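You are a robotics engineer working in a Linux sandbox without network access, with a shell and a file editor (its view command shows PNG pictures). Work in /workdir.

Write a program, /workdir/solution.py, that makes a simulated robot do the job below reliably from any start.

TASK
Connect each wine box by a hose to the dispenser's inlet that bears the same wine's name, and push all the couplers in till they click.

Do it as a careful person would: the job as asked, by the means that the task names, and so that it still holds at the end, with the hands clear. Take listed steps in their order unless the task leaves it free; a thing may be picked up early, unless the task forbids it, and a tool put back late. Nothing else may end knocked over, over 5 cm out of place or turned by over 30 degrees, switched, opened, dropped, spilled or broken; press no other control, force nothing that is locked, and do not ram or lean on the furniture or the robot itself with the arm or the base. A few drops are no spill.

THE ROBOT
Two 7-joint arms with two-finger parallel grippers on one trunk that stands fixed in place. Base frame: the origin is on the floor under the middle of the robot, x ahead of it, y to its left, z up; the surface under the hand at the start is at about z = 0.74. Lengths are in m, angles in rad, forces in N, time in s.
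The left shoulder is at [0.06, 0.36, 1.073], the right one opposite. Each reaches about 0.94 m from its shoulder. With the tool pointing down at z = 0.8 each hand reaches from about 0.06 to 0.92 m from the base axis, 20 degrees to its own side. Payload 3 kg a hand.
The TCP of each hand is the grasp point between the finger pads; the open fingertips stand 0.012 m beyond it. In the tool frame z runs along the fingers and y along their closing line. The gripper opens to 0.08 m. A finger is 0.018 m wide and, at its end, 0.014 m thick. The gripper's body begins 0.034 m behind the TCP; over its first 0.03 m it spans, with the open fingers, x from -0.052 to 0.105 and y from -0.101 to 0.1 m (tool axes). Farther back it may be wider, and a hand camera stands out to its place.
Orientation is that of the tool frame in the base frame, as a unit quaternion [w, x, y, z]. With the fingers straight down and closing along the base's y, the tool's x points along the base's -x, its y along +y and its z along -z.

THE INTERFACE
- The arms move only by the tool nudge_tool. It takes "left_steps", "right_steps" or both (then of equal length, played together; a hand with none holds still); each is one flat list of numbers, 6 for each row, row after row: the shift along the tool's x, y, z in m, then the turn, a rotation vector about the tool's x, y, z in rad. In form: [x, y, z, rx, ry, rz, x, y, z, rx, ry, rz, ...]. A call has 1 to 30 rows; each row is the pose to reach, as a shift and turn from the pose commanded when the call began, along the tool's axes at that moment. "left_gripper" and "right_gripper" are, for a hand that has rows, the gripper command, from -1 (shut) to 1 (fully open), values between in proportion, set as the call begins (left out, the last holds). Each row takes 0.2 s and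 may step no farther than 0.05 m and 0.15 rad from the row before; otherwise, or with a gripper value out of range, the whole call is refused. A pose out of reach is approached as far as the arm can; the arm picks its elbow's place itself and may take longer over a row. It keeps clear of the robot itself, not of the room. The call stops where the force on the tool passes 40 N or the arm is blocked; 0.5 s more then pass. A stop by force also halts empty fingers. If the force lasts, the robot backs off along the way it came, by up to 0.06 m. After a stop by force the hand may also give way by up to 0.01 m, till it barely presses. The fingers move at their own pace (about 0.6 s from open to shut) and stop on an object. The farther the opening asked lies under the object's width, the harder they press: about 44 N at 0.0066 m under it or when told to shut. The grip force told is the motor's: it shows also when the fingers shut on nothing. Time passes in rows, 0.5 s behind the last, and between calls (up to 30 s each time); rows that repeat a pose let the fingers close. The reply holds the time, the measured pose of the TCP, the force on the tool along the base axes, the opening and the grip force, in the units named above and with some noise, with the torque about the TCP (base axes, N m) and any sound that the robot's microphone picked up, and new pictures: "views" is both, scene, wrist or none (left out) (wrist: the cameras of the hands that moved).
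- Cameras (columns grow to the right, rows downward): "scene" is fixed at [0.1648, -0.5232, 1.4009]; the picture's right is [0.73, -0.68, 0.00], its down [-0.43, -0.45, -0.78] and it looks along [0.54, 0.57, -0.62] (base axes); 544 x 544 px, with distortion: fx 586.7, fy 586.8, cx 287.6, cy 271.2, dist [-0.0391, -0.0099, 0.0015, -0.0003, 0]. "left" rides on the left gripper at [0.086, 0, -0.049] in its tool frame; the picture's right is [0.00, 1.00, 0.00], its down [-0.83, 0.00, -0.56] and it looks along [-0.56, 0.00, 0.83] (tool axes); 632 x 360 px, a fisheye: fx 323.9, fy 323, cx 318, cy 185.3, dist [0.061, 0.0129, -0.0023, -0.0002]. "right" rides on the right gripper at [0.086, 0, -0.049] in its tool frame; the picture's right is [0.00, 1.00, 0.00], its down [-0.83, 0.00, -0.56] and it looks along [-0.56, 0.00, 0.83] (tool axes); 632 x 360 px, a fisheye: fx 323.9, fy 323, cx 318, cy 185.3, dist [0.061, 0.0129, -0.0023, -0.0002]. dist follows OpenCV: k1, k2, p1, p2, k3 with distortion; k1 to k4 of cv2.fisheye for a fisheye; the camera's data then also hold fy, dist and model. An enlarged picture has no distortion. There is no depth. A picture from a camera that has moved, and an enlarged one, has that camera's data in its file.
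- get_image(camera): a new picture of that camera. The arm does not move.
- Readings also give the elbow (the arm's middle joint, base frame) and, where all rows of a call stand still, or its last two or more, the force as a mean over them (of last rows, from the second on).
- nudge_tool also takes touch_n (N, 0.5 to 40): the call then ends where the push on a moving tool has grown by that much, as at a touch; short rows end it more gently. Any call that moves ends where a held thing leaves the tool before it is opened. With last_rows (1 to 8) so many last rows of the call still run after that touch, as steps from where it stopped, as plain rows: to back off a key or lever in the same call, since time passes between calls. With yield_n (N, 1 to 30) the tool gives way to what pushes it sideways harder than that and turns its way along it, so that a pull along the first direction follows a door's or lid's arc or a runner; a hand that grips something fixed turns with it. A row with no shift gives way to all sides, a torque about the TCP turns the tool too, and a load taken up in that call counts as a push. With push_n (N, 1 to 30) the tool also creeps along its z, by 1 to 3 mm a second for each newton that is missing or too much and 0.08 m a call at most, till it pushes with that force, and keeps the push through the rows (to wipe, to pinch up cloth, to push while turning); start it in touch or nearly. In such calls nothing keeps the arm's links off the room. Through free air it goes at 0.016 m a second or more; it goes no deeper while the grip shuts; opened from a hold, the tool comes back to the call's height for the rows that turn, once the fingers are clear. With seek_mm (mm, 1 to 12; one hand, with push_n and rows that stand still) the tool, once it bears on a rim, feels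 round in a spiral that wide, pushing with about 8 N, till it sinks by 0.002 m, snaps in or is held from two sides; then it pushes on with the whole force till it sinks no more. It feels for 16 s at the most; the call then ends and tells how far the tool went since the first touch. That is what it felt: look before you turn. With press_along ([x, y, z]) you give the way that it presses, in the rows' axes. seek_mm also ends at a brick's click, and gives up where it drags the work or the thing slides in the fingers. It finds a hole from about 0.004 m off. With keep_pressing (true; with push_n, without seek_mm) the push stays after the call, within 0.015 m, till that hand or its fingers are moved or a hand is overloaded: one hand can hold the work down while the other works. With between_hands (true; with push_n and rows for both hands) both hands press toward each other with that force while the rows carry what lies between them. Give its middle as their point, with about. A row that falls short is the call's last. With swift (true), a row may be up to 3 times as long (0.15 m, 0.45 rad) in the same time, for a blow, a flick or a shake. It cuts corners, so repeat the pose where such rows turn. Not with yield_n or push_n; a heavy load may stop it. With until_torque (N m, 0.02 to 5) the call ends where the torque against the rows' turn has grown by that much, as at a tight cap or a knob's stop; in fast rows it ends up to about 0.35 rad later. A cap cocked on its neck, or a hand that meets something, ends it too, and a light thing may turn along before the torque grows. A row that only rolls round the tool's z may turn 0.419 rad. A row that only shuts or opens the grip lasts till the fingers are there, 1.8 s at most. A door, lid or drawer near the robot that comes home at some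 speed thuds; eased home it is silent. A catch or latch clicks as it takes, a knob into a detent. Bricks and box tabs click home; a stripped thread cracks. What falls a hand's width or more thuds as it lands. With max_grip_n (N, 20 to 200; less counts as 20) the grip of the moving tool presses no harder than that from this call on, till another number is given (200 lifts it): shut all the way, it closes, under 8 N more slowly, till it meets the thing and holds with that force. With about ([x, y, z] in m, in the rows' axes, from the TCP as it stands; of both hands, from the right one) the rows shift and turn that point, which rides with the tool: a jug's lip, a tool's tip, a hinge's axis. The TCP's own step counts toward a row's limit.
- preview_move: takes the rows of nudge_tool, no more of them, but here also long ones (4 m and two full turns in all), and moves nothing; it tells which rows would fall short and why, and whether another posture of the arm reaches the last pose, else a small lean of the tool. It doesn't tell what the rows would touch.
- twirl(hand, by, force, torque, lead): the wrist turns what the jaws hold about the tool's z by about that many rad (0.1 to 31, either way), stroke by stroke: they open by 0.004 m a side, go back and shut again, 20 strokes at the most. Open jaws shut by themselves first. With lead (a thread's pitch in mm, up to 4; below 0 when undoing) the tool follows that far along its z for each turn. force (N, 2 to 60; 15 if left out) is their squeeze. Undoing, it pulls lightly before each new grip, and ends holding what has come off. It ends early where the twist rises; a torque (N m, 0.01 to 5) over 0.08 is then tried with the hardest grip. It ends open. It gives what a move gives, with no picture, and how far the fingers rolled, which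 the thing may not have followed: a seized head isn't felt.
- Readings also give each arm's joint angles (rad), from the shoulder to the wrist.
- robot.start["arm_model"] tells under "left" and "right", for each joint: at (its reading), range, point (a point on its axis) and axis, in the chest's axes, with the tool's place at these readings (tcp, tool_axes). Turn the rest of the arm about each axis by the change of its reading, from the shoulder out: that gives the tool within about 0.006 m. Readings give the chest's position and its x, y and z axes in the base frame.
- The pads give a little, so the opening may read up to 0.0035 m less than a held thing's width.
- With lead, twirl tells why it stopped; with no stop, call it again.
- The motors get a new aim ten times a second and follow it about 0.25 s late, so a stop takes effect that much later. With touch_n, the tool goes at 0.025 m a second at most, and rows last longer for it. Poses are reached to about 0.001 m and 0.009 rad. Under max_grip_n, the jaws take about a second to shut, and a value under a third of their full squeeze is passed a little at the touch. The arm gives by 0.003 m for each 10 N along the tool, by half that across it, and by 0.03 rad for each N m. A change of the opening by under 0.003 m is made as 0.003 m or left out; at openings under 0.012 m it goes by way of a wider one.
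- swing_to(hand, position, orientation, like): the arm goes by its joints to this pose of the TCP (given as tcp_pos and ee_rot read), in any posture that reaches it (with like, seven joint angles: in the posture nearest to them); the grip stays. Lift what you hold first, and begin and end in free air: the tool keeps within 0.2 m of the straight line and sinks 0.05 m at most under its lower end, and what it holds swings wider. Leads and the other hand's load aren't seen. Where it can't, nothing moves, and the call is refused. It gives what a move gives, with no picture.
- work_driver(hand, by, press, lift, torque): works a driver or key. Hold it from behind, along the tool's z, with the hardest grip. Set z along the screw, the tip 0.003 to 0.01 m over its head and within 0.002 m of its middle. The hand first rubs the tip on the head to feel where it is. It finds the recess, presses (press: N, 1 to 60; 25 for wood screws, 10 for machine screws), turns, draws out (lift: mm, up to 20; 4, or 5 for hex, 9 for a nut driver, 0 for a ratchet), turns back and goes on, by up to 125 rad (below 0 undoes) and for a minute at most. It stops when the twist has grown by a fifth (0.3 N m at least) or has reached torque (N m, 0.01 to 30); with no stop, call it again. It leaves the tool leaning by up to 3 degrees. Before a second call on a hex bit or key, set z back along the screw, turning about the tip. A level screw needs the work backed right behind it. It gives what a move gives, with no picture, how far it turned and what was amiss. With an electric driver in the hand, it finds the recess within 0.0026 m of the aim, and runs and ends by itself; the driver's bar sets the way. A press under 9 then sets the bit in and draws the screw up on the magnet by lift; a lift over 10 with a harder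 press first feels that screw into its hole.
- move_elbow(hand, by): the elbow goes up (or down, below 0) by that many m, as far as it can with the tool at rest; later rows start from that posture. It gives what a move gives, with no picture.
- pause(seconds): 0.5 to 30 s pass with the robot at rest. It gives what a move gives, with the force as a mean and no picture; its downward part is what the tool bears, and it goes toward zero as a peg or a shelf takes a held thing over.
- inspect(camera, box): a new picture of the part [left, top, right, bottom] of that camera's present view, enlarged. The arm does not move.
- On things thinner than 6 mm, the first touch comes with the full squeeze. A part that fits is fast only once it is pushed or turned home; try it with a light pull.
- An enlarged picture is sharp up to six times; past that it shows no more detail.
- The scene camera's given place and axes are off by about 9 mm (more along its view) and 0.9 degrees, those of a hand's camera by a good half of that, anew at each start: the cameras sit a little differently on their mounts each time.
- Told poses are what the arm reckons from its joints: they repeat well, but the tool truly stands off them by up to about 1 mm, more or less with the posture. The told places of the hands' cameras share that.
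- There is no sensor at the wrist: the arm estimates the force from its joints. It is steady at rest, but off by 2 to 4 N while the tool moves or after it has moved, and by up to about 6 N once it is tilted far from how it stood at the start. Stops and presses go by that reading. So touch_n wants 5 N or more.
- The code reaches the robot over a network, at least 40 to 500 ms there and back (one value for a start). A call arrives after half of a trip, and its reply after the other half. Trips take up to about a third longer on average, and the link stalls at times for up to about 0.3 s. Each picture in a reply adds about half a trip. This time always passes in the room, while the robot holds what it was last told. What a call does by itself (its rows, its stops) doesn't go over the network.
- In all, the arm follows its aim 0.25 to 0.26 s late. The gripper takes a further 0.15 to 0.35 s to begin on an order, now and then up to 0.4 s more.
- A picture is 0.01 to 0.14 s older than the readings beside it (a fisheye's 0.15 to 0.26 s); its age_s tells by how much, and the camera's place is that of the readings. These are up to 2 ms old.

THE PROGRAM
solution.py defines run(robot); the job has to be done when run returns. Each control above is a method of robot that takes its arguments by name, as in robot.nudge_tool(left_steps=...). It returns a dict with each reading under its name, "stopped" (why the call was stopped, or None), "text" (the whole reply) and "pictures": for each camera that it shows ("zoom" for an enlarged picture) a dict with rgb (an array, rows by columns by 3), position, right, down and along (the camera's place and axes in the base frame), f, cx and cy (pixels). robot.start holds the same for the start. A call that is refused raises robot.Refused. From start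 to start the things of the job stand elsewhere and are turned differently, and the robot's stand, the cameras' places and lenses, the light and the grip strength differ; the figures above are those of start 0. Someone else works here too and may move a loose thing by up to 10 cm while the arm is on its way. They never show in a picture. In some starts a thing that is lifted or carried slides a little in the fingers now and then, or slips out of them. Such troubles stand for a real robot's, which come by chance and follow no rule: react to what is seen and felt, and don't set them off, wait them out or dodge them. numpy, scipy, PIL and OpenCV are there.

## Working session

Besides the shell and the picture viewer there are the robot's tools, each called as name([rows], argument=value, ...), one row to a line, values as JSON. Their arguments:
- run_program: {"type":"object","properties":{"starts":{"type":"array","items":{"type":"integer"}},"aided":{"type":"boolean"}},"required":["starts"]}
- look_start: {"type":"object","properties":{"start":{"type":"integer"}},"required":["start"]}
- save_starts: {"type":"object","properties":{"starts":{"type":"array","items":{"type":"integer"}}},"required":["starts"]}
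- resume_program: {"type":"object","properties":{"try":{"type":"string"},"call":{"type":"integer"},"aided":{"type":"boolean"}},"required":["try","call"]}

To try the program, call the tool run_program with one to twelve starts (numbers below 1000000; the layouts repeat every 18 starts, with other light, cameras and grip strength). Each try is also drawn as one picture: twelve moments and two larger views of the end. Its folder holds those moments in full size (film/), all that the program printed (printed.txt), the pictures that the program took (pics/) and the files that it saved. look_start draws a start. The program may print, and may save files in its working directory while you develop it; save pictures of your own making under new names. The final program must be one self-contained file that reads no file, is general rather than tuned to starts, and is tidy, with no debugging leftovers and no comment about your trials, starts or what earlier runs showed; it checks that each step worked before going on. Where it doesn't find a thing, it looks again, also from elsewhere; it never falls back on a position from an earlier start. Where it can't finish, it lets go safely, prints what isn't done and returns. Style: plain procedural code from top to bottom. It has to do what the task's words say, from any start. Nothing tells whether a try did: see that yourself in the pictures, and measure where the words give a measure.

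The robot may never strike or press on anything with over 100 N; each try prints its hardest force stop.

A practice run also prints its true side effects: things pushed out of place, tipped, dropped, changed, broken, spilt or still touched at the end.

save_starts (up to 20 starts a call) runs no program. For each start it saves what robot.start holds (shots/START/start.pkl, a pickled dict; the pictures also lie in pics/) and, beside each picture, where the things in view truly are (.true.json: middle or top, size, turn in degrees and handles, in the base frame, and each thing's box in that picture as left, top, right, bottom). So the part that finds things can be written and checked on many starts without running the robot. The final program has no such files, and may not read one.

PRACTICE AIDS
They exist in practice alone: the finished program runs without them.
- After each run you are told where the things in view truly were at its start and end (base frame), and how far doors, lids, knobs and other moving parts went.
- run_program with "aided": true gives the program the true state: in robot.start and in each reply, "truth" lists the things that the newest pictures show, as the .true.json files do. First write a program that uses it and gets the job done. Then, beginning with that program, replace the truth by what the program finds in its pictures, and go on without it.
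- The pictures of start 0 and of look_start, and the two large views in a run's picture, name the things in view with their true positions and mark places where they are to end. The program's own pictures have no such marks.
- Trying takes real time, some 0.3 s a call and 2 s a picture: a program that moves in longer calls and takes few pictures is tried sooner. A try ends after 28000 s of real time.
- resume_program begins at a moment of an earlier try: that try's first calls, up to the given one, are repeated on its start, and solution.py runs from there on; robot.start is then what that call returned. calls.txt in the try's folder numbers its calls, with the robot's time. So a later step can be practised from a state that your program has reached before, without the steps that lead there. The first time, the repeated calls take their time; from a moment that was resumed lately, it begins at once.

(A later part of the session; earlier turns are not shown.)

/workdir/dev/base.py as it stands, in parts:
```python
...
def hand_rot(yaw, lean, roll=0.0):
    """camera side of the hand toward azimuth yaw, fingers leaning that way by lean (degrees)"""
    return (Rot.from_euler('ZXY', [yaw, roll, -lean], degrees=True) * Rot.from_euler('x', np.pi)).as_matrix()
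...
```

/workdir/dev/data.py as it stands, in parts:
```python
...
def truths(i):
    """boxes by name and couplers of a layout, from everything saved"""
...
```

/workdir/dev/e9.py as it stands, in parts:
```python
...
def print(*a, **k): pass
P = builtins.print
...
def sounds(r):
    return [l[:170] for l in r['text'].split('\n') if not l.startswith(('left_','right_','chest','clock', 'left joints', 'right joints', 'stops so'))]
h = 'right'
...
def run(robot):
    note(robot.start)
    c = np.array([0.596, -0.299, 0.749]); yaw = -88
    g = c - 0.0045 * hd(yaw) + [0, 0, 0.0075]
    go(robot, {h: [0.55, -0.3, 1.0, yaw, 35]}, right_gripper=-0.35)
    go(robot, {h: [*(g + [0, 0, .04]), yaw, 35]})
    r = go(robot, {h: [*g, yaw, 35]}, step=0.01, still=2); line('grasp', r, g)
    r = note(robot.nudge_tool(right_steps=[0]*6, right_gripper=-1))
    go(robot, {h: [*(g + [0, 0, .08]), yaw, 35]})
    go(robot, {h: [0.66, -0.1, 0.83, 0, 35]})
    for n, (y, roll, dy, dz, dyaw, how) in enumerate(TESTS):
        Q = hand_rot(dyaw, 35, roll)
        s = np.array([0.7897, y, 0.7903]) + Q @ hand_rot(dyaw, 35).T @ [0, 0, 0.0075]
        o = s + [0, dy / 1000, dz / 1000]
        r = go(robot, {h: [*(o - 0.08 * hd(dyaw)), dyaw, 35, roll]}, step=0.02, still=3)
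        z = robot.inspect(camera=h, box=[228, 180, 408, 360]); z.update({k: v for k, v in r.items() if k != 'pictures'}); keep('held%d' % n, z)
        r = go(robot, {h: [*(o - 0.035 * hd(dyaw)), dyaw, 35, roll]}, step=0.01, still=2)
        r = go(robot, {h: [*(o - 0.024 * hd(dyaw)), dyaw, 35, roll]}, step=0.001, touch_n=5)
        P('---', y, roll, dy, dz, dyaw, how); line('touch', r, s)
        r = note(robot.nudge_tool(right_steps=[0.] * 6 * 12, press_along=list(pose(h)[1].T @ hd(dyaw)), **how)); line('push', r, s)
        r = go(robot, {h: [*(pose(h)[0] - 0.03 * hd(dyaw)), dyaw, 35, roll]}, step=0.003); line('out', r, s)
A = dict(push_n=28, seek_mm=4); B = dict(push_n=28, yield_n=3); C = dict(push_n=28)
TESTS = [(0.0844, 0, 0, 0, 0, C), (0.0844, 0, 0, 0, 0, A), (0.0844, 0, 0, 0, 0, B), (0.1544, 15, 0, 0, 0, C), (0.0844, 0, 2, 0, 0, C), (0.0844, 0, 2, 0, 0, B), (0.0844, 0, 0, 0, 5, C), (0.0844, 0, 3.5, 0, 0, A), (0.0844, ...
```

run_program(starts=[3])

```text
start 3: the program ran to its end; ended at 172 s after 72 calls; force stops 2, the hardest at 47 N; side effects: wine hose0 b is still touched; picture: runs/016_start3/film.png
truly, at the start (base frame, m): wine hose middle [0.586, -0.004, 0.745]; hose coupler middle [0.602, 0.291, 0.749], turned -8.0 degrees; hose coupler middle [0.596, -0.299, 0.749], turned 2.0 degrees; wine hose middle [0.582, 0.071, 0.746]; hose coupler middle [0.575, 0.365, 0.749], turned -3.0 degrees; hose coupler middle [0.648, -0.216, 0.749], turned 20.0 degrees; wine hose middle [0.668, 0.04, 0.744]; hose coupler middle [0.675, 0.337, 0.749], turned -1.0 degrees; hose coupler middle [0.666, -0.257, 0.749], turned 2.0 degrees; wine hose middle [0.701, 0.111, 0.744]; hose coupler middle [0.694, 0.408, 0.749], turned 1.0 degrees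; hose coupler middle [0.708, -0.185, 0.749], turned 1.0 degrees; tawny wine box middle [0.817, -0.323, 0.807], turned -98.0 degrees; rose wine box middle [0.87, -0.175, 0.807], turned -90.0 degrees
truly, at the end (base frame, m): wine hose middle [0.567, 0.158, 0.751]; hose coupler middle [0.625, 0.343, 0.75], turned -65.0 degrees; hose coupler middle [0.77, 0.081, 0.79], turned 100.0 degrees; wine hose middle [0.582, 0.071, 0.744]; hose coupler middle [0.573, 0.366, 0.749], turned 0.0 degrees; hose coupler middle [0.647, -0.216, 0.749], turned 20.0 degrees; wine hose middle [0.668, 0.04, 0.744]; hose coupler middle [0.675, 0.337, 0.749], turned -1.0 degrees; hose coupler middle [0.666, -0.257, 0.749], turned 2.0 degrees; wine hose middle [0.701, 0.111, 0.744]; hose coupler middle [0.694, 0.408, 0.749], turned 1.0 degrees; hose coupler middle [0.708, -0.185, 0.749], turned 1.0 degrees; red wine box middle [0.868, 0.271, 0.807], turned -86.0 degrees; rose wine box middle [0.87, -0.175, 0.807], turned -90.0 degrees; white wine box middle [0.844, 0.432, 0.807], turned -60.0 degrees; tawny wine box middle [0.817, -0.323, 0.807], turned -98.0 degrees
ht hand): the force on the tool passed its limit at 47 N (the readings are from after the stop); the commanded pose is now the measured one']
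--- 0.0844 0 3.5 0 0 {'push_n': 28, 'seek_mm': 4}
touch [-32.6   4.   -0.2] [-0.3 34.9 -0. ] F [-1.6, 0.3, 0.8] t 120.5 ["stopped in row 5 (right hand): the force on the tool changed by as much as was asked; the commanded pose now lies on the row's line, as far along as the tool got"]
push [-19.7   0.5   2. ] [-0.6 33.6 -0.4] F [-4.8, 0.4, 1.3] t 126.8 ['the right tool went since the first touch: [0.0129, -0.0039, 0.0022]', 'heard: snap', 'stopped in row 12 (right hand): it sank and bears again, or is held from two sides; the commanded pose is now the measured one']
out [-49.8   1.2   1.4] [-0.1 34.9 -0.1] F [-1.1, 1.3, 0.6] t 129.9 ['heard: pop']
--- 0.0844 0 0 2 0 {'push_n': 28, 'yield_n': 3}
touch [-28.4   0.3   1.5] [-0.  35.   0.3] F [-2.9, 0.9, 0.7] t 137.4 ["stopped in row 10 (right hand): the force on the tool changed by as much as was asked; the commanded pose now lies on the row's line, as far along as the tool got"]
push [-19.7   0.7   1.4] [-0.7 34.3 -0.6] F [-28.1, -1.2, 1.4] t 140.7 ['heard: snap']
out [-40.7  -2.6   3.6] [-0.3 35.5 -0.1] F [-1.4, 0.5, 0.7] t 143.8 ['heard: pop']
--- 0.0844 0 0 -2 0 {'push_n': 28, 'seek_mm': 4}
touch [-32.6   0.2  -2.8] [-0.3 35.2  0.1] F [-3.1, 0.8, 0.8] t 150.7 ["stopped in row 6 (right hand): the force on the tool changed by as much as was asked; the commanded pose now lies on the row's line, as far along as the tool got"]
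push [-19.9   0.4   1.9] [-0.2 33.6 -0.3] F [-6.1, 0.8, 0.5] t 156.5 ['the right tool went since the first touch: [0.0129, -0.0001, 0.0045]', 'heard: snap', 'stopped in row 12 (right hand): it sank and bears again, or is held from two sides; the commanded pose is now the measured one']
out [-49.5   0.7   0.8] [-0.4 34.8 -0. ] F [-2.1, 0.5, 0.8] t 159.6 ['heard: pop']
--- 0.0844 0 0 0 10 {'push_n': 28, 'yield_n': 3}
touch [-30.1  -5.5   0.9] [10.2 35.2 -0.1] F [-2.0, 0.4, 0.8] t 166.4 ["stopped in row 6 (right hand): the force on the tool changed by as much as was asked; the commanded pose now lies on the row's line, as far along as the tool got"]
push [-26.   -4.1   0.8] [ 9.4 34.3 -0.6] F [-28.6, -4.9, 1.7] t 169.7 []
out [-26.3  -4.5   0.7] [ 9.7 35.5  0.1] F [3.1, 3.2, -0.4] t 172.0 ['stopped in row 8 (right hand): the force on the tool passed its limit at 44 N (the readings are from after the stop); the commanded pose is now the measured one']
```

```bash
cd /workdir && sed 's/; the commanded pose.*//; s/stopped in row/stop/' runs/016_start3/printed.txt | head -30 | cut -c1-230
```

```text
grasp [-0.3  0.6  0.3] [-88.5  34.6   0. ] F [-1.6, -0.4, -1.1] t 8.9 []
--- 0.0844 0 0 0 0 {'push_n': 28}
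touch [-31.6   1.2   0.9] [ 0.1 35.  -0.4] F [-3.2, 1.2, 1.5] t 23.6 ["stop 6 (right hand): the force on the tool changed by as much as was asked
push [-31.4   2.1   0.5] [ 0.  34.6 -0.6] F [-28.2, -5.5, 5.7] t 26.9 []
out [-52.7  -0.2   0.1] [ 0.  35.4  0.5] F [-1.2, 0.8, 1.0] t 30.1 []
--- 0.0844 0 0 0 0 {'push_n': 28, 'seek_mm': 4}
touch [-30.4   0.4  -0.5] [-0.4 34.9  0.4] F [-1.7, 0.8, -1.6] t 37.3 ["stop 8 (right hand): the force on the tool changed by as much as was asked
push [-18.5   1.    0.4] [-0.4 31.9 -0.6] F [-4.2, -1.2, 2.1] t 41.7 ['the right tool went since the first touch: [0.0092, 0.0003, 0.0015]', 'heard: snap', 'stop 12 (right hand): it sank and bears again, or is held from two sides
out [-48.    1.3  -0.6] [-0.3 35.  -0.3] F [-2.2, 1.0, 1.8] t 44.8 ['heard: pop']
--- 0.0844 0 0 0 0 {'push_n': 28, 'yield_n': 3}
touch [-27.5   0.6  -1.2] [ 0.1 34.9 -0.3] F [0.5, 0.8, -0.7] t 52.6 ["stop 11 (right hand): the force on the tool changed by as much as was asked
push [-20.8   0.5  -0.9] [ 0.3 34.2 -0.3] F [-25.0, -1.6, 1.3] t 55.9 []
out [-42.6  -2.6   0.6] [-0.1 35.5 -0.4] F [-3.2, 0.4, 1.7] t 59.0 []
--- 0.1544 15 0 0 0 {'push_n': 28}
touch [-28.3   0.1   0.1] [-0.3 35.1 15. ] F [-2.1, 1.0, 0.8] t 67.1 ["stop 10 (right hand): the force on the tool changed by as much as was asked
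push [-19.    0.4   0.4] [-0.3 34.5 14.9] F [-28.0, -10.4, 5.6] t 70.3 ['heard: snap']
out [-42.5  -0.3  -0. ] [ 0.1 35.5 15.2] F [-1.6, 1.5, 1.4] t 73.4 ['heard: pop']
--- 0.0844 0 2 0 0 {'push_n': 28}
touch [-31.8   2.9  -0.1] [ 0.2 35.   0.2] F [-3.1, 0.2, 1.0] t 80.9 ["stop 7 (right hand): the force on the tool changed by as much as was asked
push [-31.7   3.2   0. ] [-0.  34.6 -0. ] F [-26.0, -6.0, 4.0] t 84.2 []
out [-53.5   2.3  -0.6] [ 0.2 35.   0.3] F [-1.0, 0.4, 0.0] t 87.2 []
--- 0.0844 0 2 0 0 {'push_n': 28, 'yield_n': 3}
touch [-29.7   0.9  -0.1] [-0.3 35.2 -0.3] F [-4.2, -2.2, 1.7] t 94.2 ["stop 7 (right hand): the force on the tool changed by as much as was asked
push [-18.9   0.6   0.3] [ 0.1 34.4 -0.1] F [-26.6, -0.8, 1.8] t 97.4 ['heard: snap']
out [-38.6  -3.6   1.6] [-0.2 35.7 -0.2] F [-2.3, 1.5, 1.0] t 100.5 ['heard: pop']
--- 0.0844 0 0 0 5 {'push_n': 28}
touch [-30.   -2.6   0.2] [ 5.1 35.   0.1] F [-2.2, 0.5, 2.4] t 107.8 ["stop 7 (right hand): the force on the tool changed by as much as was asked
push [-23.1  -1.4   0.4] [ 4.5 34.3 -0.2] F [-27.9, -10.4, 7.7] t 111.1 []
out [-23.4  -1.7   0.2] [ 4.9 36.   0.6] F [2.1, 3.7, -0.1] t 113.6 ['stop 9 (right hand): the force on the tool passed its limit at 47 N (the readings are from after the stop)
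--- 0.0844 0 3.5 0 0 {'push_n': 28, 'seek_mm': 4}
```

```bash
cd /workdir && python - <<'EOF'
s=open('dev/e9.py').read()
s=s.replace("for n, (y, roll, dy, dz, dyaw, how) in enumerate(TESTS):","for n, (y, roll, dy, dz, dyaw, dl, how) in enumerate(TESTS):")
s=s.replace("Q = hand_rot(dyaw, 35, roll)","L = 35 + dl; Q = hand_rot(dyaw, 35, roll)")
s=s.replace("o = s + [0, dy / 1000, dz / 1000]","o = s + [0, dy / 1000, dz / 1000 - 0.031 * np.radians(dl)]")
s=s.replace("dyaw, 35, roll]}","dyaw, L, roll]}").replace("P('---', y, roll, dy, dz, dyaw, how)","P('---', y, roll, dy, dz, dyaw, dl, how)")
s=s.replace("return [l[:170] for l","return [l.split(';')[0][-60:] for l")
s=s[:s.index('TESTS = [')]+"TESTS = [(0.0844, 0, 0, 0, 0, 0, A), (-0.1753, 0, 0, 0, 0, 0, A), (-0.1753, 0, 2, 0, 0, 0, A), (0.0844, 0, 0, 0, 3, 0, A), (0.0844, 0, 0, 0, -5, 0, A), (0.0844, 0, 0, 0, 0, 4, A), (0.0844, 0, 0, 0, 0, -4, A), (0.0844, 0, 0, 0, 8, 0, A), (0.0844, 0, 0, 0, 0, 8, A), (0.0844, 0, 0, 0, 0, -8, A)]\n"
s=s.replace("s = np.array([0.7897, y, 0.7903])","s = np.array([0.785 if n == 1 else 0.7897, y, 0.7903])")
open('dev/e9.py','w').write(s)
EOF
cat dev/base.py dev/e9.py > solution.py
```

```text
(no output)
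```

run_program(starts=[3])

```text
start 3: the program ran to its end; ended at 199 s after 66 calls; force stops 14, the hardest at 57 N; side effects: wine hose0 b is still touched; picture: runs/017_start3/film.png
truly, at the start (base frame, m): wine hose middle [0.586, -0.004, 0.745]; hose coupler middle [0.602, 0.291, 0.749], turned -8.0 degrees; hose coupler middle [0.596, -0.299, 0.749], turned 2.0 degrees; wine hose middle [0.582, 0.071, 0.746]; hose coupler middle [0.575, 0.365, 0.749], turned -3.0 degrees; hose coupler middle [0.648, -0.216, 0.749], turned 20.0 degrees; wine hose middle [0.668, 0.04, 0.744]; hose coupler middle [0.675, 0.337, 0.749], turned -1.0 degrees; hose coupler middle [0.666, -0.257, 0.749], turned 2.0 degrees; wine hose middle [0.701, 0.111, 0.744]; hose coupler middle [0.694, 0.408, 0.749], turned 1.0 degrees; hose coupler middle [0.708, -0.185, 0.749], turned 1.0 degrees; tawny wine box middle [0.817, -0.323, 0.807], turned -98.0 degrees; rose wine box middle [0.87, -0.175, 0.807], turned -90.0 degrees
truly, at the end (base frame, m): wine hose middle [0.584, 0.035, 0.757]; hose coupler middle [0.586, 0.313, 0.75], turned -20.0 degrees; hose coupler middle [0.746, -0.15, 0.791], turned 77.0 degrees; wine hose middle [0.582, 0.071, 0.744]; hose coupler middle [0.573, 0.366, 0.749], turned -3.0 degrees; hose coupler middle [0.647, -0.216, 0.749], turned 20.0 degrees; wine hose middle [0.668, 0.04, 0.744]; hose coupler middle [0.675, 0.337, 0.749], turned -1.0 degrees; hose coupler middle [0.666, -0.257, 0.749], turned 2.0 degrees; wine hose middle [0.701, 0.111, 0.744]; hose coupler middle [0.694, 0.408, 0.749], turned 1.0 degrees; hose coupler middle [0.708, -0.185, 0.749], turned 1.0 degrees; rose wine box middle [0.845, -0.153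, 0.807], turned -92.0 degrees; tawny wine box middle [0.829, -0.324, 0.807], turned -103.0 degrees; red wine box middle [0.868, 0.271, 0.807], turned -86.0 degrees
t touch: [0.0299, -0.0063, 0.0005]', 'ht hand): it sank and bears again, or is held from two sides']
out [ -47.4 -233.8   -1.2] [-5.2 34.7 -0.1] F [4.4, -0.6, -0.7] t 108.6 []
--- 0.0844 0 0 0 0 4 {'push_n': 28, 'seek_mm': 4}
touch [ -50.4 -225.1   -1. ] [-9.7 35.9 -2.7] F [-3.5, -1.5, 0.1] t 113.9 ['hand): the force on the tool changed by as much as was asked']
push [ -23.5 -230.1   -0.3] [-10.   33.3  -3. ] F [-1.6, 1.4, 0.5] t 123.8 ['ht tool went since the first touch: [0.027, -0.0049, 0.0006]', 'ht hand): it sank and bears again, or is held from two sides']
out [ -50.9 -233.    -0.5] [-0.9 39.   0.1] F [4.8, -2.0, 0.6] t 126.9 []
--- 0.0844 0 0 0 0 -4 {'push_n': 28, 'seek_mm': 4}
touch [ -52.7 -227.1   -0.1] [-6.2 37.6 -3. ] F [-3.3, 0.2, 1.0] t 132.3 ['hand): the force on the tool changed by as much as was asked']
push [ -22.8 -231.7    0.1] [-6.3 34.2 -3.5] F [-2.5, 1.0, -0.4] t 142.8 ['ght tool went since the first touch: [0.03, -0.0048, 0.0002]', 'ht hand): it sank and bears again, or is held from two sides']
out [ -49.4 -233.7    0.5] [-0.7 31.7 -0.3] F [4.4, 0.4, 0.0] t 145.8 []
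--- 0.0844 0 0 0 8 0 {'push_n': 28, 'seek_mm': 4}
touch [ -51.1 -228.1    0.1] [-4.6 32.2 -3.6] F [-3.5, 0.8, 0.4] t 151.3 ['hand): the force on the tool changed by as much as was asked']
push [ -22.5 -231.2    0.2] [-5.9 30.1 -3.9] F [-3.7, -0.5, 0.6] t 161.0 ['ht tool went since the first touch: [0.0286, -0.003, 0.0001]', 'ht hand): it sank and bears again, or is held from two sides']
out [ -49.3 -238.5    0.3] [ 6.5 35.  -0.1] F [2.4, -2.7, 0.3] t 163.8 []
--- 0.0844 0 0 0 0 8 {'push_n': 28, 'seek_mm': 4}
touch [ -51.  -232.9    0. ] [ 0.3 36.6 -3.2] F [-3.4, 1.1, 0.4] t 169.2 ['hand): the force on the tool changed by as much as was asked']
push [ -18.7 -233.9    0.3] [-0.3 32.2 -3.6] F [-2.7, 0.1, 2.4] t 178.0 ['ht tool went since the first touch: [0.0322, -0.001, 0.0003]', 'ht hand): it sank and bears again, or is held from two sides']
out [ -46.3 -235.2   -1.2] [-0.2 42.6  0.1] F [3.7, -0.7, -0.3] t 181.1 []
--- 0.0844 0 0 0 0 -8 {'push_n': 28, 'seek_mm': 4}
touch [ -48.4 -229.1    0.3] [-5.1 39.7 -3. ] F [-3.0, -0.3, 0.5] t 186.4 ['hand): the force on the tool changed by as much as was asked']
push [ -22.2 -232.2    0.7] [-4.3 35.7 -3.3] F [-3.4, 0.9, 2.0] t 195.3 ['t tool went since the first touch: [0.0263, -0.0029, 0.0003]', 'ht hand): it sank and bears again, or is held from two sides']
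out [ -49.4 -233.7    1.7] [-0.6 27.8 -0.1] F [2.9, -0.9, 1.4] t 198.4 []
```

```bash
cd /workdir && head -12 runs/017_start3/printed.txt | cut -c1-250
```

```text
grasp [-0.3  0.6  0.3] [-88.5  34.6   0. ] F [-1.6, -0.4, -1.1] t 8.9 []
--- 0.0844 0 0 0 0 0 {'push_n': 28, 'seek_mm': 4}
touch [-28.2   0.8   0.3] [ 0.1 35.  -0.4] F [-2.3, 1.2, 1.8] t 24.4 ['hand): the force on the tool changed by as much as was asked']
push [-18.8   1.1   1.1] [-0.5 33.1 -1.3] F [-3.9, 0.2, 1.4] t 28.2 ['ht tool went since the first touch: [0.0081, 0.0002, 0.0007]', 'heard: snap', 'ht hand): it sank and bears again, or is held from two sides']
out [-47.5   0.9   0.8] [-0.2 34.7 -0.2] F [-1.1, 0.5, 0.6] t 31.2 ['heard: pop']
--- -0.1753 0 0 0 0 0 {'push_n': 28, 'seek_mm': 4}
touch [-33.6   1.3   0.9] [ 0.2 35.5 -0.5] F [-3.0, 1.8, 0.3] t 40.0 ['hand): the force on the tool changed by as much as was asked']
push [-18.3   2.5  -0.2] [-4.6 34.9 -4.1] F [-3.8, 1.6, 1.6] t 46.1 ['t tool went since the first touch: [0.0128, 0.0014, -0.0008]', 'ht hand): it sank and bears again, or is held from two sides']
out [-48.    3.   -0.8] [-0.1 35.2  0. ] F [-3.0, 0.2, 0.5] t 49.4 []
--- -0.1753 0 2 0 0 0 {'push_n': 28, 'seek_mm': 4}
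touch [-30.3   3.2  -1. ] [-0.1 34.9 -0.2] F [-2.4, 1.2, 0.2] t 56.9 ['hand): the force on the tool changed by as much as was asked']
push [-22.8   5.6  -0.6] [-2.6 32.9 -0.7] F [-3.6, 0.4, 0.8] t 68.5 ['ht tool went since the first touch: [0.0076, 0.0024, 0.0005]', 'ht hand): it sank and bears again, or is held from two sides']
```

```bash
cd /workdir && ls runs/016_start3/pics/*zoom.png | head -3; python - <<'EOF'
import glob, cv2, numpy as np
f=sorted(glob.glob('/workdir/runs/016_start3/pics/*zoom.png'))
a=[cv2.imread(f[i]) for i in (0,3,8)]
a=[np.clip(x[100:632,140:500]*1.4,0,255).astype(np.uint8) for x in a]
cv2.imwrite('/workdir/v/m.png',cv2.resize(np.hstack(a),None,fx=1.4,fy=1.4,interpolation=cv2.INTER_CUBIC))
EOF
```

```text
runs/016_start3/pics/011_zoom.png
runs/016_start3/pics/019_zoom.png
runs/016_start3/pics/027_zoom.png
```

View /workdir/v/m.png

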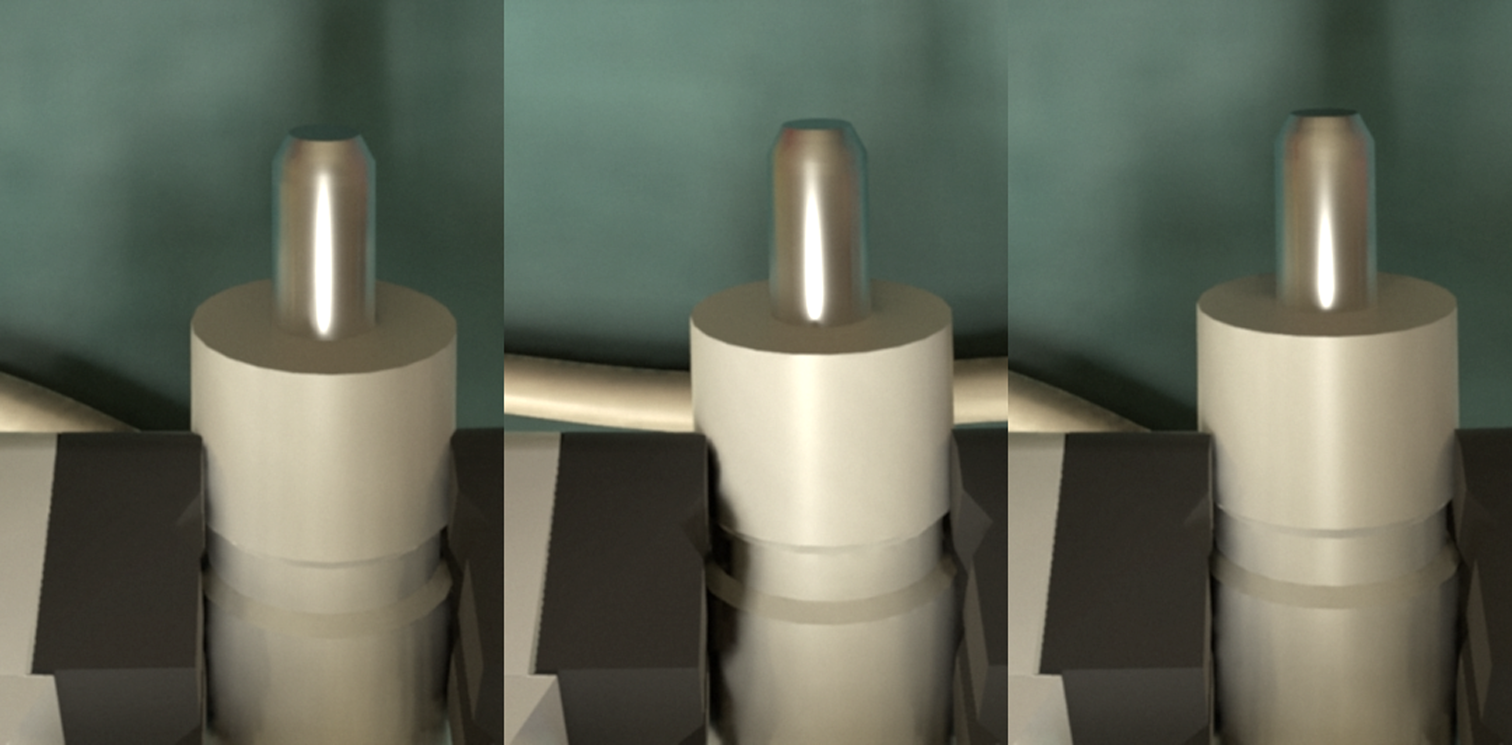

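```bash
cd /workdir && cat > src/b_camera.py <<'EOF'


# ---------------------------------------------------------------- cameras

def unit(v):
    return v / np.maximum(np.linalg.norm(v, axis=-1, keepdims=True), 1e-12)


def heading(yaw):
    """The level unit vector at this many degrees from the base's x."""
    yaw = np.radians(yaw)
    return np.stack([np.cos(yaw), np.sin(yaw), 0 * yaw], -1)


def bearing(v):
    return np.degrees(np.arctan2(v[..., 1], v[..., 0]))


def wrap(angle, period=360):
    return (angle + period / 2) % period - period / 2


def make_view(picture, hand, mount):
    """A picture with its camera's place, corrected by how the camera truly sits on its mount."""
    view = dict(picture, hand=hand)
    view["told"] = np.array(picture["position"], float), np.array([picture[k] for k in ("right", "down", "along")])
    view["rgb"] = np.asarray(picture["rgb"], np.float32)
    return remount(view, mount)


def remount(view, mount):
    place, axes = view["told"]
    view["place"] = place + mount[:3] @ axes
    view["axes"] = Rotation.from_rotvec(mount[3:]).as_matrix().T @ axes
    return view


def project(view, points):
    """Pixels of base-frame points; points behind the camera land outside the picture."""
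    x, y, z = np.moveaxis((points - view["place"]) @ view["axes"].T, -1, 0)
    if view.get("model") == "fisheye":
        radius = np.hypot(x, y) + 1e-9
        angle = np.minimum(np.arctan2(radius, z), 1.5)
        scale = angle * np.polyval([*view["dist"][::-1], 1], angle ** 2) / radius
    else:
        scale = 1 / np.maximum(z, 1e-6)
    return np.stack([view["cx"] + view["f"] * x * scale, view["cy"] + view.get("fy", view["f"]) * y * scale], -1)


def pick(image, pixels):
    """The image's values at these pixels, and which of them lie inside it."""
    inside = (pixels >= 0).all(-1) & (pixels <= [image.shape[1] - 1, image.shape[0] - 1]).all(-1)
    flat = np.clip(pixels.reshape(-1, 2), -1, 2000).astype(np.float32)
    grid = np.resize(flat, (len(flat) // 1024 + 1, 1024, 2))
    values = cv2.remap(image, grid, None, cv2.INTER_LINEAR, borderMode=cv2.BORDER_REPLICATE)
    return values.reshape(-1, *image.shape[2:])[:len(flat)].reshape(pixels.shape[:-1] + image.shape[2:]), inside


def sample(view, points, image=None):
    return pick(view["rgb"] if image is None else image, project(view, points))


def contrast(view, curves, image, step):
    """The colour change across each point of base-frame curves; nought outside the picture."""
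    pixels = project(view, curves)
    across = step * unit(np.gradient(pixels, axis=-2))[..., ::-1] * [1, -1]
    (near, near_in), (far, far_in) = pick(image, pixels + across), pick(image, pixels - across)
    return np.linalg.norm(near - far, axis=-1) * near_in * far_in
EOF
cat > dev/t3.py <<'EOF'
exec(open('/workdir/dev/data.py').read())
for i in range(18):
    B,C=truths(i)
    C.sort(key=lambda c:-c[0][0])
    print(i,len(C),' '.join('(%.3f,%+.2f,%+d)'%(c[0][0],c[0][1],wrap(c[1],180)) for c in C[:5]))
EOF
python dev/t3.py
```

```text
0 8 (0.864,-0.12,+80) (0.742,+0.30,-4) (0.721,+0.37,-3) (0.678,-0.29,-10) (0.640,-0.19,+1)
1 8 (0.749,-0.20,+24) (0.731,-0.25,+8) (0.699,+0.24,-25) (0.645,+0.34,+8) (0.624,-0.35,-6)
2 8 (0.768,+0.07,-48) (0.740,-0.21,+4) (0.695,+0.38,+4) (0.688,-0.43,-2) (0.646,+0.28,+5)
3 8 (0.708,-0.18,+1) (0.694,+0.41,+1) (0.675,+0.34,-1) (0.666,-0.26,+2) (0.648,-0.22,+20)
4 8 (0.754,-0.15,+1) (0.742,+0.45,+1) (0.648,+0.27,+9) (0.640,-0.18,+2) (0.615,-0.31,+0)
5 8 (0.728,+0.21,-6) (0.679,-0.39,-23) (0.664,+0.18,+14) (0.639,-0.38,-12) (0.628,-0.30,+3)
6 8 (0.734,-0.19,+2) (0.708,+0.41,+2) (0.673,+0.33,-2) (0.664,+0.40,-3) (0.652,-0.26,-2)
7 8 (0.717,-0.14,+1) (0.713,-0.31,+5) (0.708,+0.46,+1) (0.689,+0.23,+5) (0.652,-0.36,-2)
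8 8 (0.750,-0.20,+4) (0.742,+0.40,+1) (0.726,-0.31,+1) (0.678,+0.28,+18) (0.674,-0.15,+12)
9 8 (0.757,+0.34,-5) (0.703,-0.25,-5) (0.667,+0.30,-1) (0.661,-0.30,-1) (0.632,-0.38,+3)
10 8 (0.728,-0.26,+3) (0.693,+0.33,+3) (0.682,-0.37,+9) (0.671,+0.41,-2) (0.648,-0.18,-9)
11 8 (0.741,+0.20,-39) (0.730,-0.30,+5) (0.689,+0.37,+15) (0.662,+0.29,+12) (0.657,-0.38,+1)
12 8 (0.735,-0.19,+3) (0.699,+0.40,+3) (0.665,-0.23,+2) (0.644,-0.15,+4) (0.644,+0.36,+2)
13 8 (0.705,-0.19,+0) (0.700,+0.40,+0) (0.672,+0.33,+0) (0.672,-0.27,+0) (0.633,-0.40,+3)
14 8 (0.708,+0.36,-2) (0.690,-0.23,-2) (0.681,+0.22,-4) (0.640,-0.38,-4) (0.630,+0.26,-5)
15 8 (0.721,-0.16,+1) (0.715,+0.44,+0) (0.687,+0.23,-5) (0.634,+0.36,-1) (0.633,-0.36,-5)
16 8 (0.736,+0.38,+0) (0.736,-0.21,+0) (0.672,+0.24,-2) (0.654,-0.36,-2) (0.610,-0.17,+5)
17 8 (0.726,+0.34,-1) (0.712,-0.25,-1) (0.700,-0.41,+2) (0.677,+0.19,+2) (0.676,+0.36,-5)
```

```bash
cd /workdir && cat > dev/t4.py <<'EOF'
exec(open('/workdir/dev/data.py').read())
mR=np.r_[-.0046,-.0047,-.0025,np.radians([-0.24,0.15,0.23])]; mL=np.r_[.0023,.0019,.0039,np.radians([-0.14,-0.12,-0.33])]
def frame(r,h):
    q=r[h+'_ee_rot']; return np.array(r[h+'_tcp_pos']), Rotation.from_quat([*q[1:],q[0]]).as_matrix()
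def axes_of(R,pitch,yaw):
    a=np.radians(35-pitch); way=R@[np.cos(a),0,np.sin(a)]
    way=unit(way+np.radians(yaw)*R[:,1]); side=unit(R[:,1]-way*(way@R[:,1])); return way,side,np.cross(side,way)
def arc(face,A,s,r,t0,t1,n=24):
    t=np.radians(np.linspace(t0,t1,n)); return face+s*A[0]+r*(np.outer(np.sin(t),A[1])+np.outer(np.cos(t),A[2]))
for run in ('016',):
  ims=[]
  for n in range(11):
    z=pickle.load(open(f'runs/{run}_start3/held{n}.pkl','rb')); v=make_view(z['pictures']['zoom'],'right',mR)
    p,R=frame(z,'right'); A0=axes_of(R,0,0)
    img=cv2.GaussianBlur(v['rgb'],(0,0),1.0); big=cv2.GaussianBlur(v['rgb'],(0,0),3.0)
    def pose(x): return p+(0.0185+x[0]/1000)*A0[0]+(x[1]/1000)*A0[1]+(-0.0075+x[2]/1000)*A0[2], axes_of(R,x[3],0)
    def curves(x):
        f,A=pose(x); return np.array([arc(f,A,0,.009,-85,0),arc(f,A,0,.009,0,85),arc(f,A,0,.009,95,150),arc(f,A,0,.009,-150,-95)])
    def sc(x,im,st): return np.sqrt(contrast(v,curves(x),im,st)).mean()
    g=max(([a,0,h,pt] for a in np.arange(-4,4,0.5) for h in (-4,-2,0,2,4) for pt in range(-12,13,3)),key=lambda x:sc(x,big,3))
    for im,st in ((big,3),(img,1)):
        g=minimize(lambda x:-sc(x,im,st),g,method='Nelder-Mead',options=dict(initial_simplex=np.r_[[g],g+np.diag([.3,.3,.7,1])*st/3],xatol=.01,fatol=1e-4)).x
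    f,A=pose(g)
    # other circles: best (s, r)
    res=[]
    for s0,r0 in ((.0125,.0024),(-.0125,.009),(-.0135,.0082),(-.017,.0082),(-.018,.009)):
        S=s0+np.arange(-.0015,.0015,.00005)
        c=[contrast(v,arc(f,A,s,r0,-50,50),img,1).mean() for s in S]; res.append((round(1000*S[np.argmax(c)],2),int(max(c))))
    print(n,g.round(2),round(sc(g,img,1),1),'tip z',round(1000*(f+.0125*A[0]-p)[2],2),res)
    im=np.clip(v['rgb']*1.4,0,255).astype(np.uint8)
    for c in list(curves(g))+[arc(f,A,.0125,.0024,-180,180),arc(f,A,.0102,.0034,-180,180),arc(f,A,-.0125,.009,-80,80),arc(f,A,-.018,.009,-80,80),arc(f,A,-.0305,.009,-80,80)]:
        for q in project(v,c): cv2.circle(im,tuple((q*16).round().astype(int)),8,(255,0,0),-1,shift=4)
    ims.append(im[100:,170:470])
  cv2.imwrite('v/m.png',cv2.resize(np.hstack([ims[i] for i in (0,3,8)])[...,::-1],None,fx=1.6,fy=1.6,interpolation=cv2.INTER_CUBIC))
EOF
time python dev/t4.py
```

```text
0 [ -4.5    0.62  -3.07 -13.61] 2.8 tip z -13.5 [(np.float64(13.1), 9), (np.float64(-11.35), 6), (np.float64(-12.05), 3), (np.float64(-17.85), 2), (np.float64(-17.6), 2)]
1 [ -95759.42   -1898.31 -298412.4      -17.49] 8.3 tip z -298465.03 [(np.float64(11.0), 68), (np.float64(-14.0), 70), (np.float64(-15.0), 70), (np.float64(-18.5), 70), (np.float64(-19.5), 70)]
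2 [ -36.75   -3.15 -100.01  -19.78] 4.6 tip z -111.71 [(np.float64(11.7), 8), (np.float64(-12.1), 1), (np.float64(-15.0), 1), (np.float64(-16.25), 1), (np.float64(-19.5), 2)]
3 [ -1.99   0.29  -0.15 -14.76] 3.5 tip z -10.49 [(np.float64(12.5), 5), (np.float64(-11.15), 9), (np.float64(-14.4), 6), (np.float64(-15.75), 7), (np.float64(-19.5), 3)]
4 [-0.14  0.83  0.47  0.7 ] 5.3 tip z -6.72 [(np.float64(13.0), 36), (np.float64(-12.05), 12), (np.float64(-12.45), 10), (np.float64(-15.9), 7), (np.float64(-17.0), 5)]
5 [ -9263.25   1457.33 -29044.51    -18.28] 9.4 tip z -29076.84 [(np.float64(11.05), 84), (np.float64(-11.4), 77), (np.float64(-12.25), 76), (np.float64(-15.6), 72), (np.float64(-16.55), 71)]
6 [-20096.59   3083.98 -62880.01    -17.52] 9.8 tip z -62875.91 [(np.float64(12.55), 95), (np.float64(-11.1), 88), (np.float64(-12.95), 87), (np.float64(-16.6), 84), (np.float64(-16.6), 84)]
7 [ -52927.67    8661.64 -173925.17     -17.51] 9.9 tip z -174095.22 [(np.float64(11.0), 97), (np.float64(-12.55), 96), (np.float64(-12.25), 96), (np.float64(-17.6), 95), (np.float64(-17.6), 95)]
8 [ -45463.43    7285.71 -148847.43     -16.79] 9.9 tip z -148790.28 [(np.float64(11.0), 96), (np.float64(-12.55), 97), (np.float64(-12.2), 97), (np.float64(-16.85), 96), (np.float64(-16.85), 96)]
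9 [-124560.94   19059.71 -414309.96     -16.88] 9.9 tip z -413589.07 [(np.float64(11.0), 96), (np.float64(-11.75), 97), (np.float64(-15.0), 96), (np.float64(-18.5), 96), (np.float64(-19.5), 96)]
10 [-126450.83   20127.11 -416106.06     -16.74] 11.4 tip z -416493.01 [(np.float64(11.0), 128), (np.float64(-14.0), 128), (np.float64(-13.85), 128), (np.float64(-18.5), 128), (np.float64(-19.5), 128)]
real	0m3.354s
user	0m3.431s
sys	0m0.076s
```

View /workdir/v/m.png

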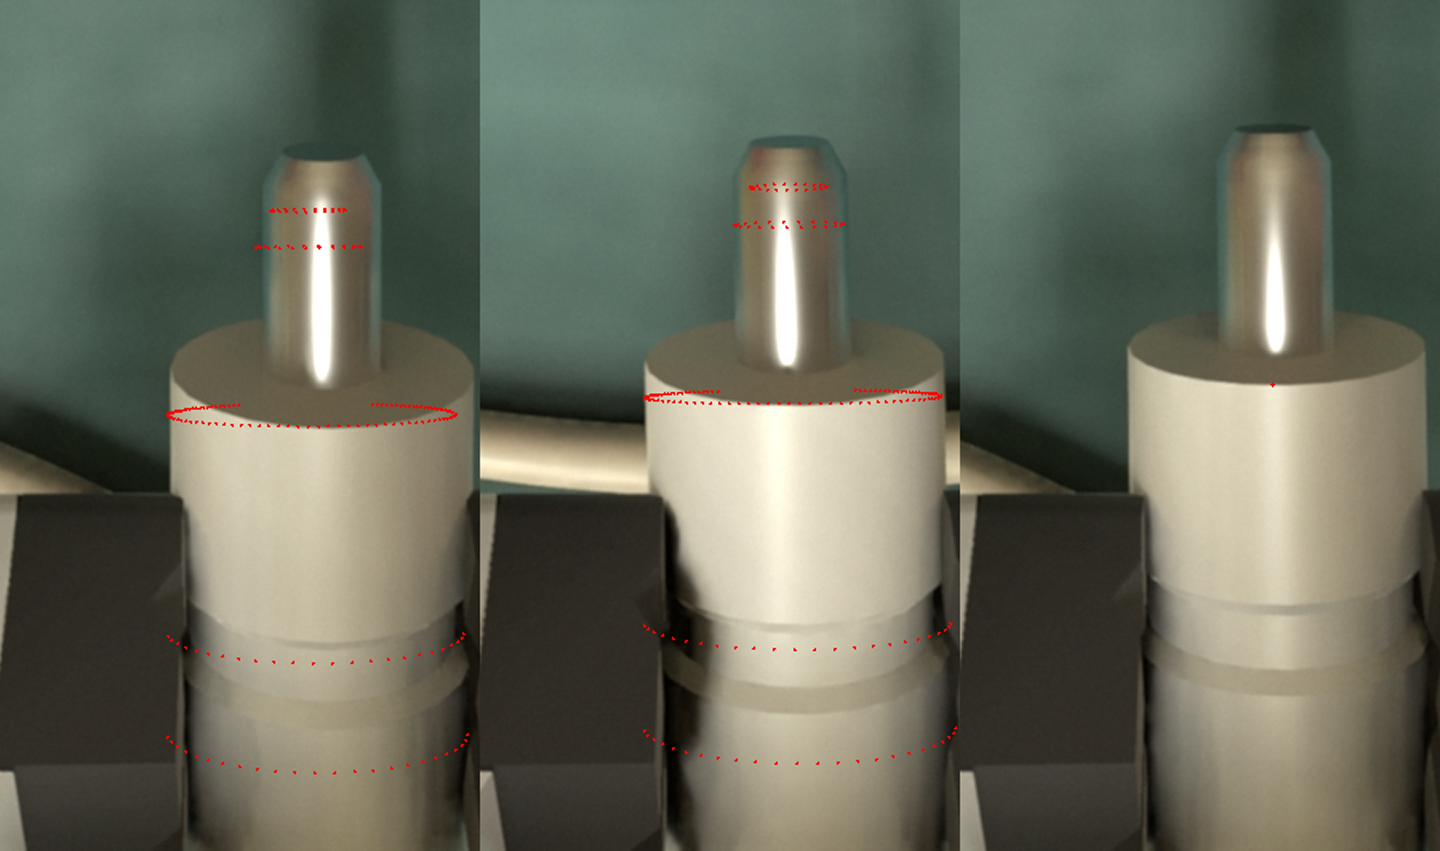

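```bash
cd /workdir && cat > dev/t4.py <<'EOF'
exec(open('/workdir/dev/data.py').read())
mR=np.r_[-.0046,-.0047,-.0025,np.radians([-0.24,0.15,0.23])]; mL=np.r_[.0023,.0019,.0039,np.radians([-0.14,-0.12,-0.33])]
def frame(r,h):
    q=r[h+'_ee_rot']; return np.array(r[h+'_tcp_pos']), Rotation.from_quat([*q[1:],q[0]]).as_matrix()
def arc(s,r,t0,t1,n=16):
    t=np.radians(np.linspace(t0,t1,n)); return np.stack([np.linspace(*np.broadcast_to(s,2),n),r*np.sin(t),r*np.cos(t)],-1)
def model(R=.009,L=.013,rt=.0024,rp=.0034,g0=-.012,g1=-.017):
    return np.array([arc(0,R,-80,0),arc(0,R,0,80),arc(0,R,95,150),arc(0,R,-150,-95),arc((-.001,-.008),R,84.7,84.7),arc((-.001,-.008),R,-84.7,-84.7),
       arc(L,rt,-60,60),arc((.004,.010),rp,88,88),arc((.004,.010),rp,-88,-88),arc(g0,R,-50,50),arc(g1,R,-50,50)])
def pose(p,R,x):
    x=np.asarray(x,float); A0=R@Rotation.from_euler('y',-35,degrees=True).as_matrix()@np.diag([1,-1,-1])
    c=p+(np.array([.003,0,-.0075])+x[...,:3]/1000)@A0.T
    A=A0@Rotation.from_euler('yz',np.stack([-x[...,3],x[...,4]],-1),degrees=True).as_matrix()
    return c+.0155*A[...,0],A
def fit(v,p,R,M):
    img=cv2.GaussianBlur(v['rgb'],(0,0),1.0); big=cv2.GaussianBlur(v['rgb'],(0,0),3.0)
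    def curves(x,M=M):
        f,A=pose(p,R,x); return f[...,None,None,:]+np.einsum('...ij,cnj->...cni',A,M)
    def sc(x,im,st,M=M):
        c=contrast(v,curves(x,M),im,st); return (c/(c+15)).mean((-1,-2))
    G=np.array(list(itertools.product(np.arange(-8,8.1,.5),(-.6,0,.6),np.arange(-6,6.1,2),range(-18,19,3),[0])))
    g=G[sc(G,big,3,M[:,::3]).argmax()]
    for im,st in ((big,3),(img,1)):
        g=minimize(lambda x:-sc(x,im,st),g,method='Nelder-Mead',options=dict(initial_simplex=np.r_[[g],g+np.diag([.3,.3,1,1.5,1])*st/3],xatol=.01,fatol=1e-5)).x
    return g,sc(g,img,1),curves,lambda M:sc(g,img,1,M)
ims=[]
for run,h,m,names in (('016','right',mR,[f'held{n}' for n in range(11)]),('017','right',mR,['held0','held1']),('012','left',mL,['prez']),('014','left',mL,['prez'])):
  for n in names:
    z=pickle.load(open(f'runs/{run}_start3/{n}.pkl','rb')); v=make_view(z['pictures']['zoom'],h,m)
    p,R=frame(z if h=='right' else pickle.load(open(f'runs/{run}_start3/pre.pkl','rb')),h)
    g,s,curves,sm=fit(v,p,R,model())
    f,A=pose(p,R,g)
    best={k:round(1000*max(np.arange(a-.0012,a+.0012,.00005),key=lambda x:sm(model(**{k:x}))),2) for k,a in dict(L=.013,rp=.0034,g0=-.012,g1=-.017).items()}
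    print(run,n,g.round(2),round(s,2),'tip',(1000*(f+.013*A[:,0]-p)).round(2),*best.values())
    im=np.clip(v['rgb']*1.4,0,255).astype(np.uint8)
    for c in curves(g):
        for q in project(v,c): cv2.circle(im,tuple((q*16).round().astype(int)),8,(255,0,0),-1,shift=4)
    ims.append(im[100:,170:470])
cv2.imwrite('v/m.png',cv2.resize(np.hstack([ims[i] for i in (0,3,13)])[...,::-1],None,fx=1.6,fy=1.6,interpolation=cv2.INTER_CUBIC))
EOF
time python dev/t4.py
```

```text
016 held0 [ 0.02 -0.95  0.84  4.47 -0.34] 0.55 tip [31.43 -1.09 -4.43] 13.0 3.5 -12.05 -16.95
016 held1 [ 0.21 -0.92  0.76  4.77 -0.3 ] 0.55 tip [31.61 -0.98 -4.36] 13.0 3.5 -12.05 -16.95
016 held2 [ 0.03 -0.76  0.48  3.72 -0.47] 0.54 tip [31.46 -0.86 -5.23] 13.0 3.45 -12.05 -17.0
016 held3 [ 0.51 -0.6  -0.01  0.66  0.51] 0.49 tip [32.02  1.44 -6.97] 13.0 3.1 -12.05 -17.0
016 held4 [-0.09 -0.82  0.41  0.81  0.07] 0.57 tip [31.44 -0.94 -6.53] 13.0 3.5 -12.0 -16.95
016 held5 [ 0.34 -0.88  0.33  0.89 -0.28] 0.57 tip [31.86 -1.08 -6.63] 13.0 3.5 -12.0 -17.0
016 held6 [ 0.15 -1.08 -0.13  0.54  0.75] 0.56 tip [31.59  1.96 -7.39] 13.0 3.45 -12.05 -16.95
016 held7 [ 1.12 -0.71  0.04 -1.8   0.85] 0.56 tip [32.63 -0.13 -8.25] 13.0 3.5 -12.0 -17.0
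016 held8 [ 0.76 -0.78 -0.   -1.17  0.25] 0.55 tip [32.24 -0.45 -8.13] 13.0 3.5 -12.0 -17.0
016 held9 [ 1.03 -0.72  0.02 -1.66  1.1 ] 0.54 tip [32.46 -0.02 -8.5 ] 13.0 3.5 -12.0 -17.0
016 held10 [ 1.14 -1.19  0.   -1.06  0.2 ] 0.57 tip [32.34  4.67 -7.93] 13.0 3.5 -12.05 -17.0
017 held0 [-0.01 -0.94  0.79  0.4  -0.46] 0.56 tip [31.49 -1.14 -6.5 ] 13.0 3.5 -12.0 -17.0
017 held1 [ 0.22 -0.89  0.78  0.46 -0.28] 0.57 tip [31.71 -1.05 -6.55] 12.95 3.5 -12.05 -16.95
012 prez [-0.53 -0.42 -3.19 -0.22  1.1 ] 0.61 tip [ 30.93   0.02 -10.91] 13.0 3.5 -12.0 -17.0
014 prez [-0.49 -0.54  0.18  1.98  0.43] 0.58 tip [31.01 -0.35 -6.24] 13.0 3.5 -12.05 -18.15
real	0m4.224s
user	0m4.241s
sys	0m0.248s
```

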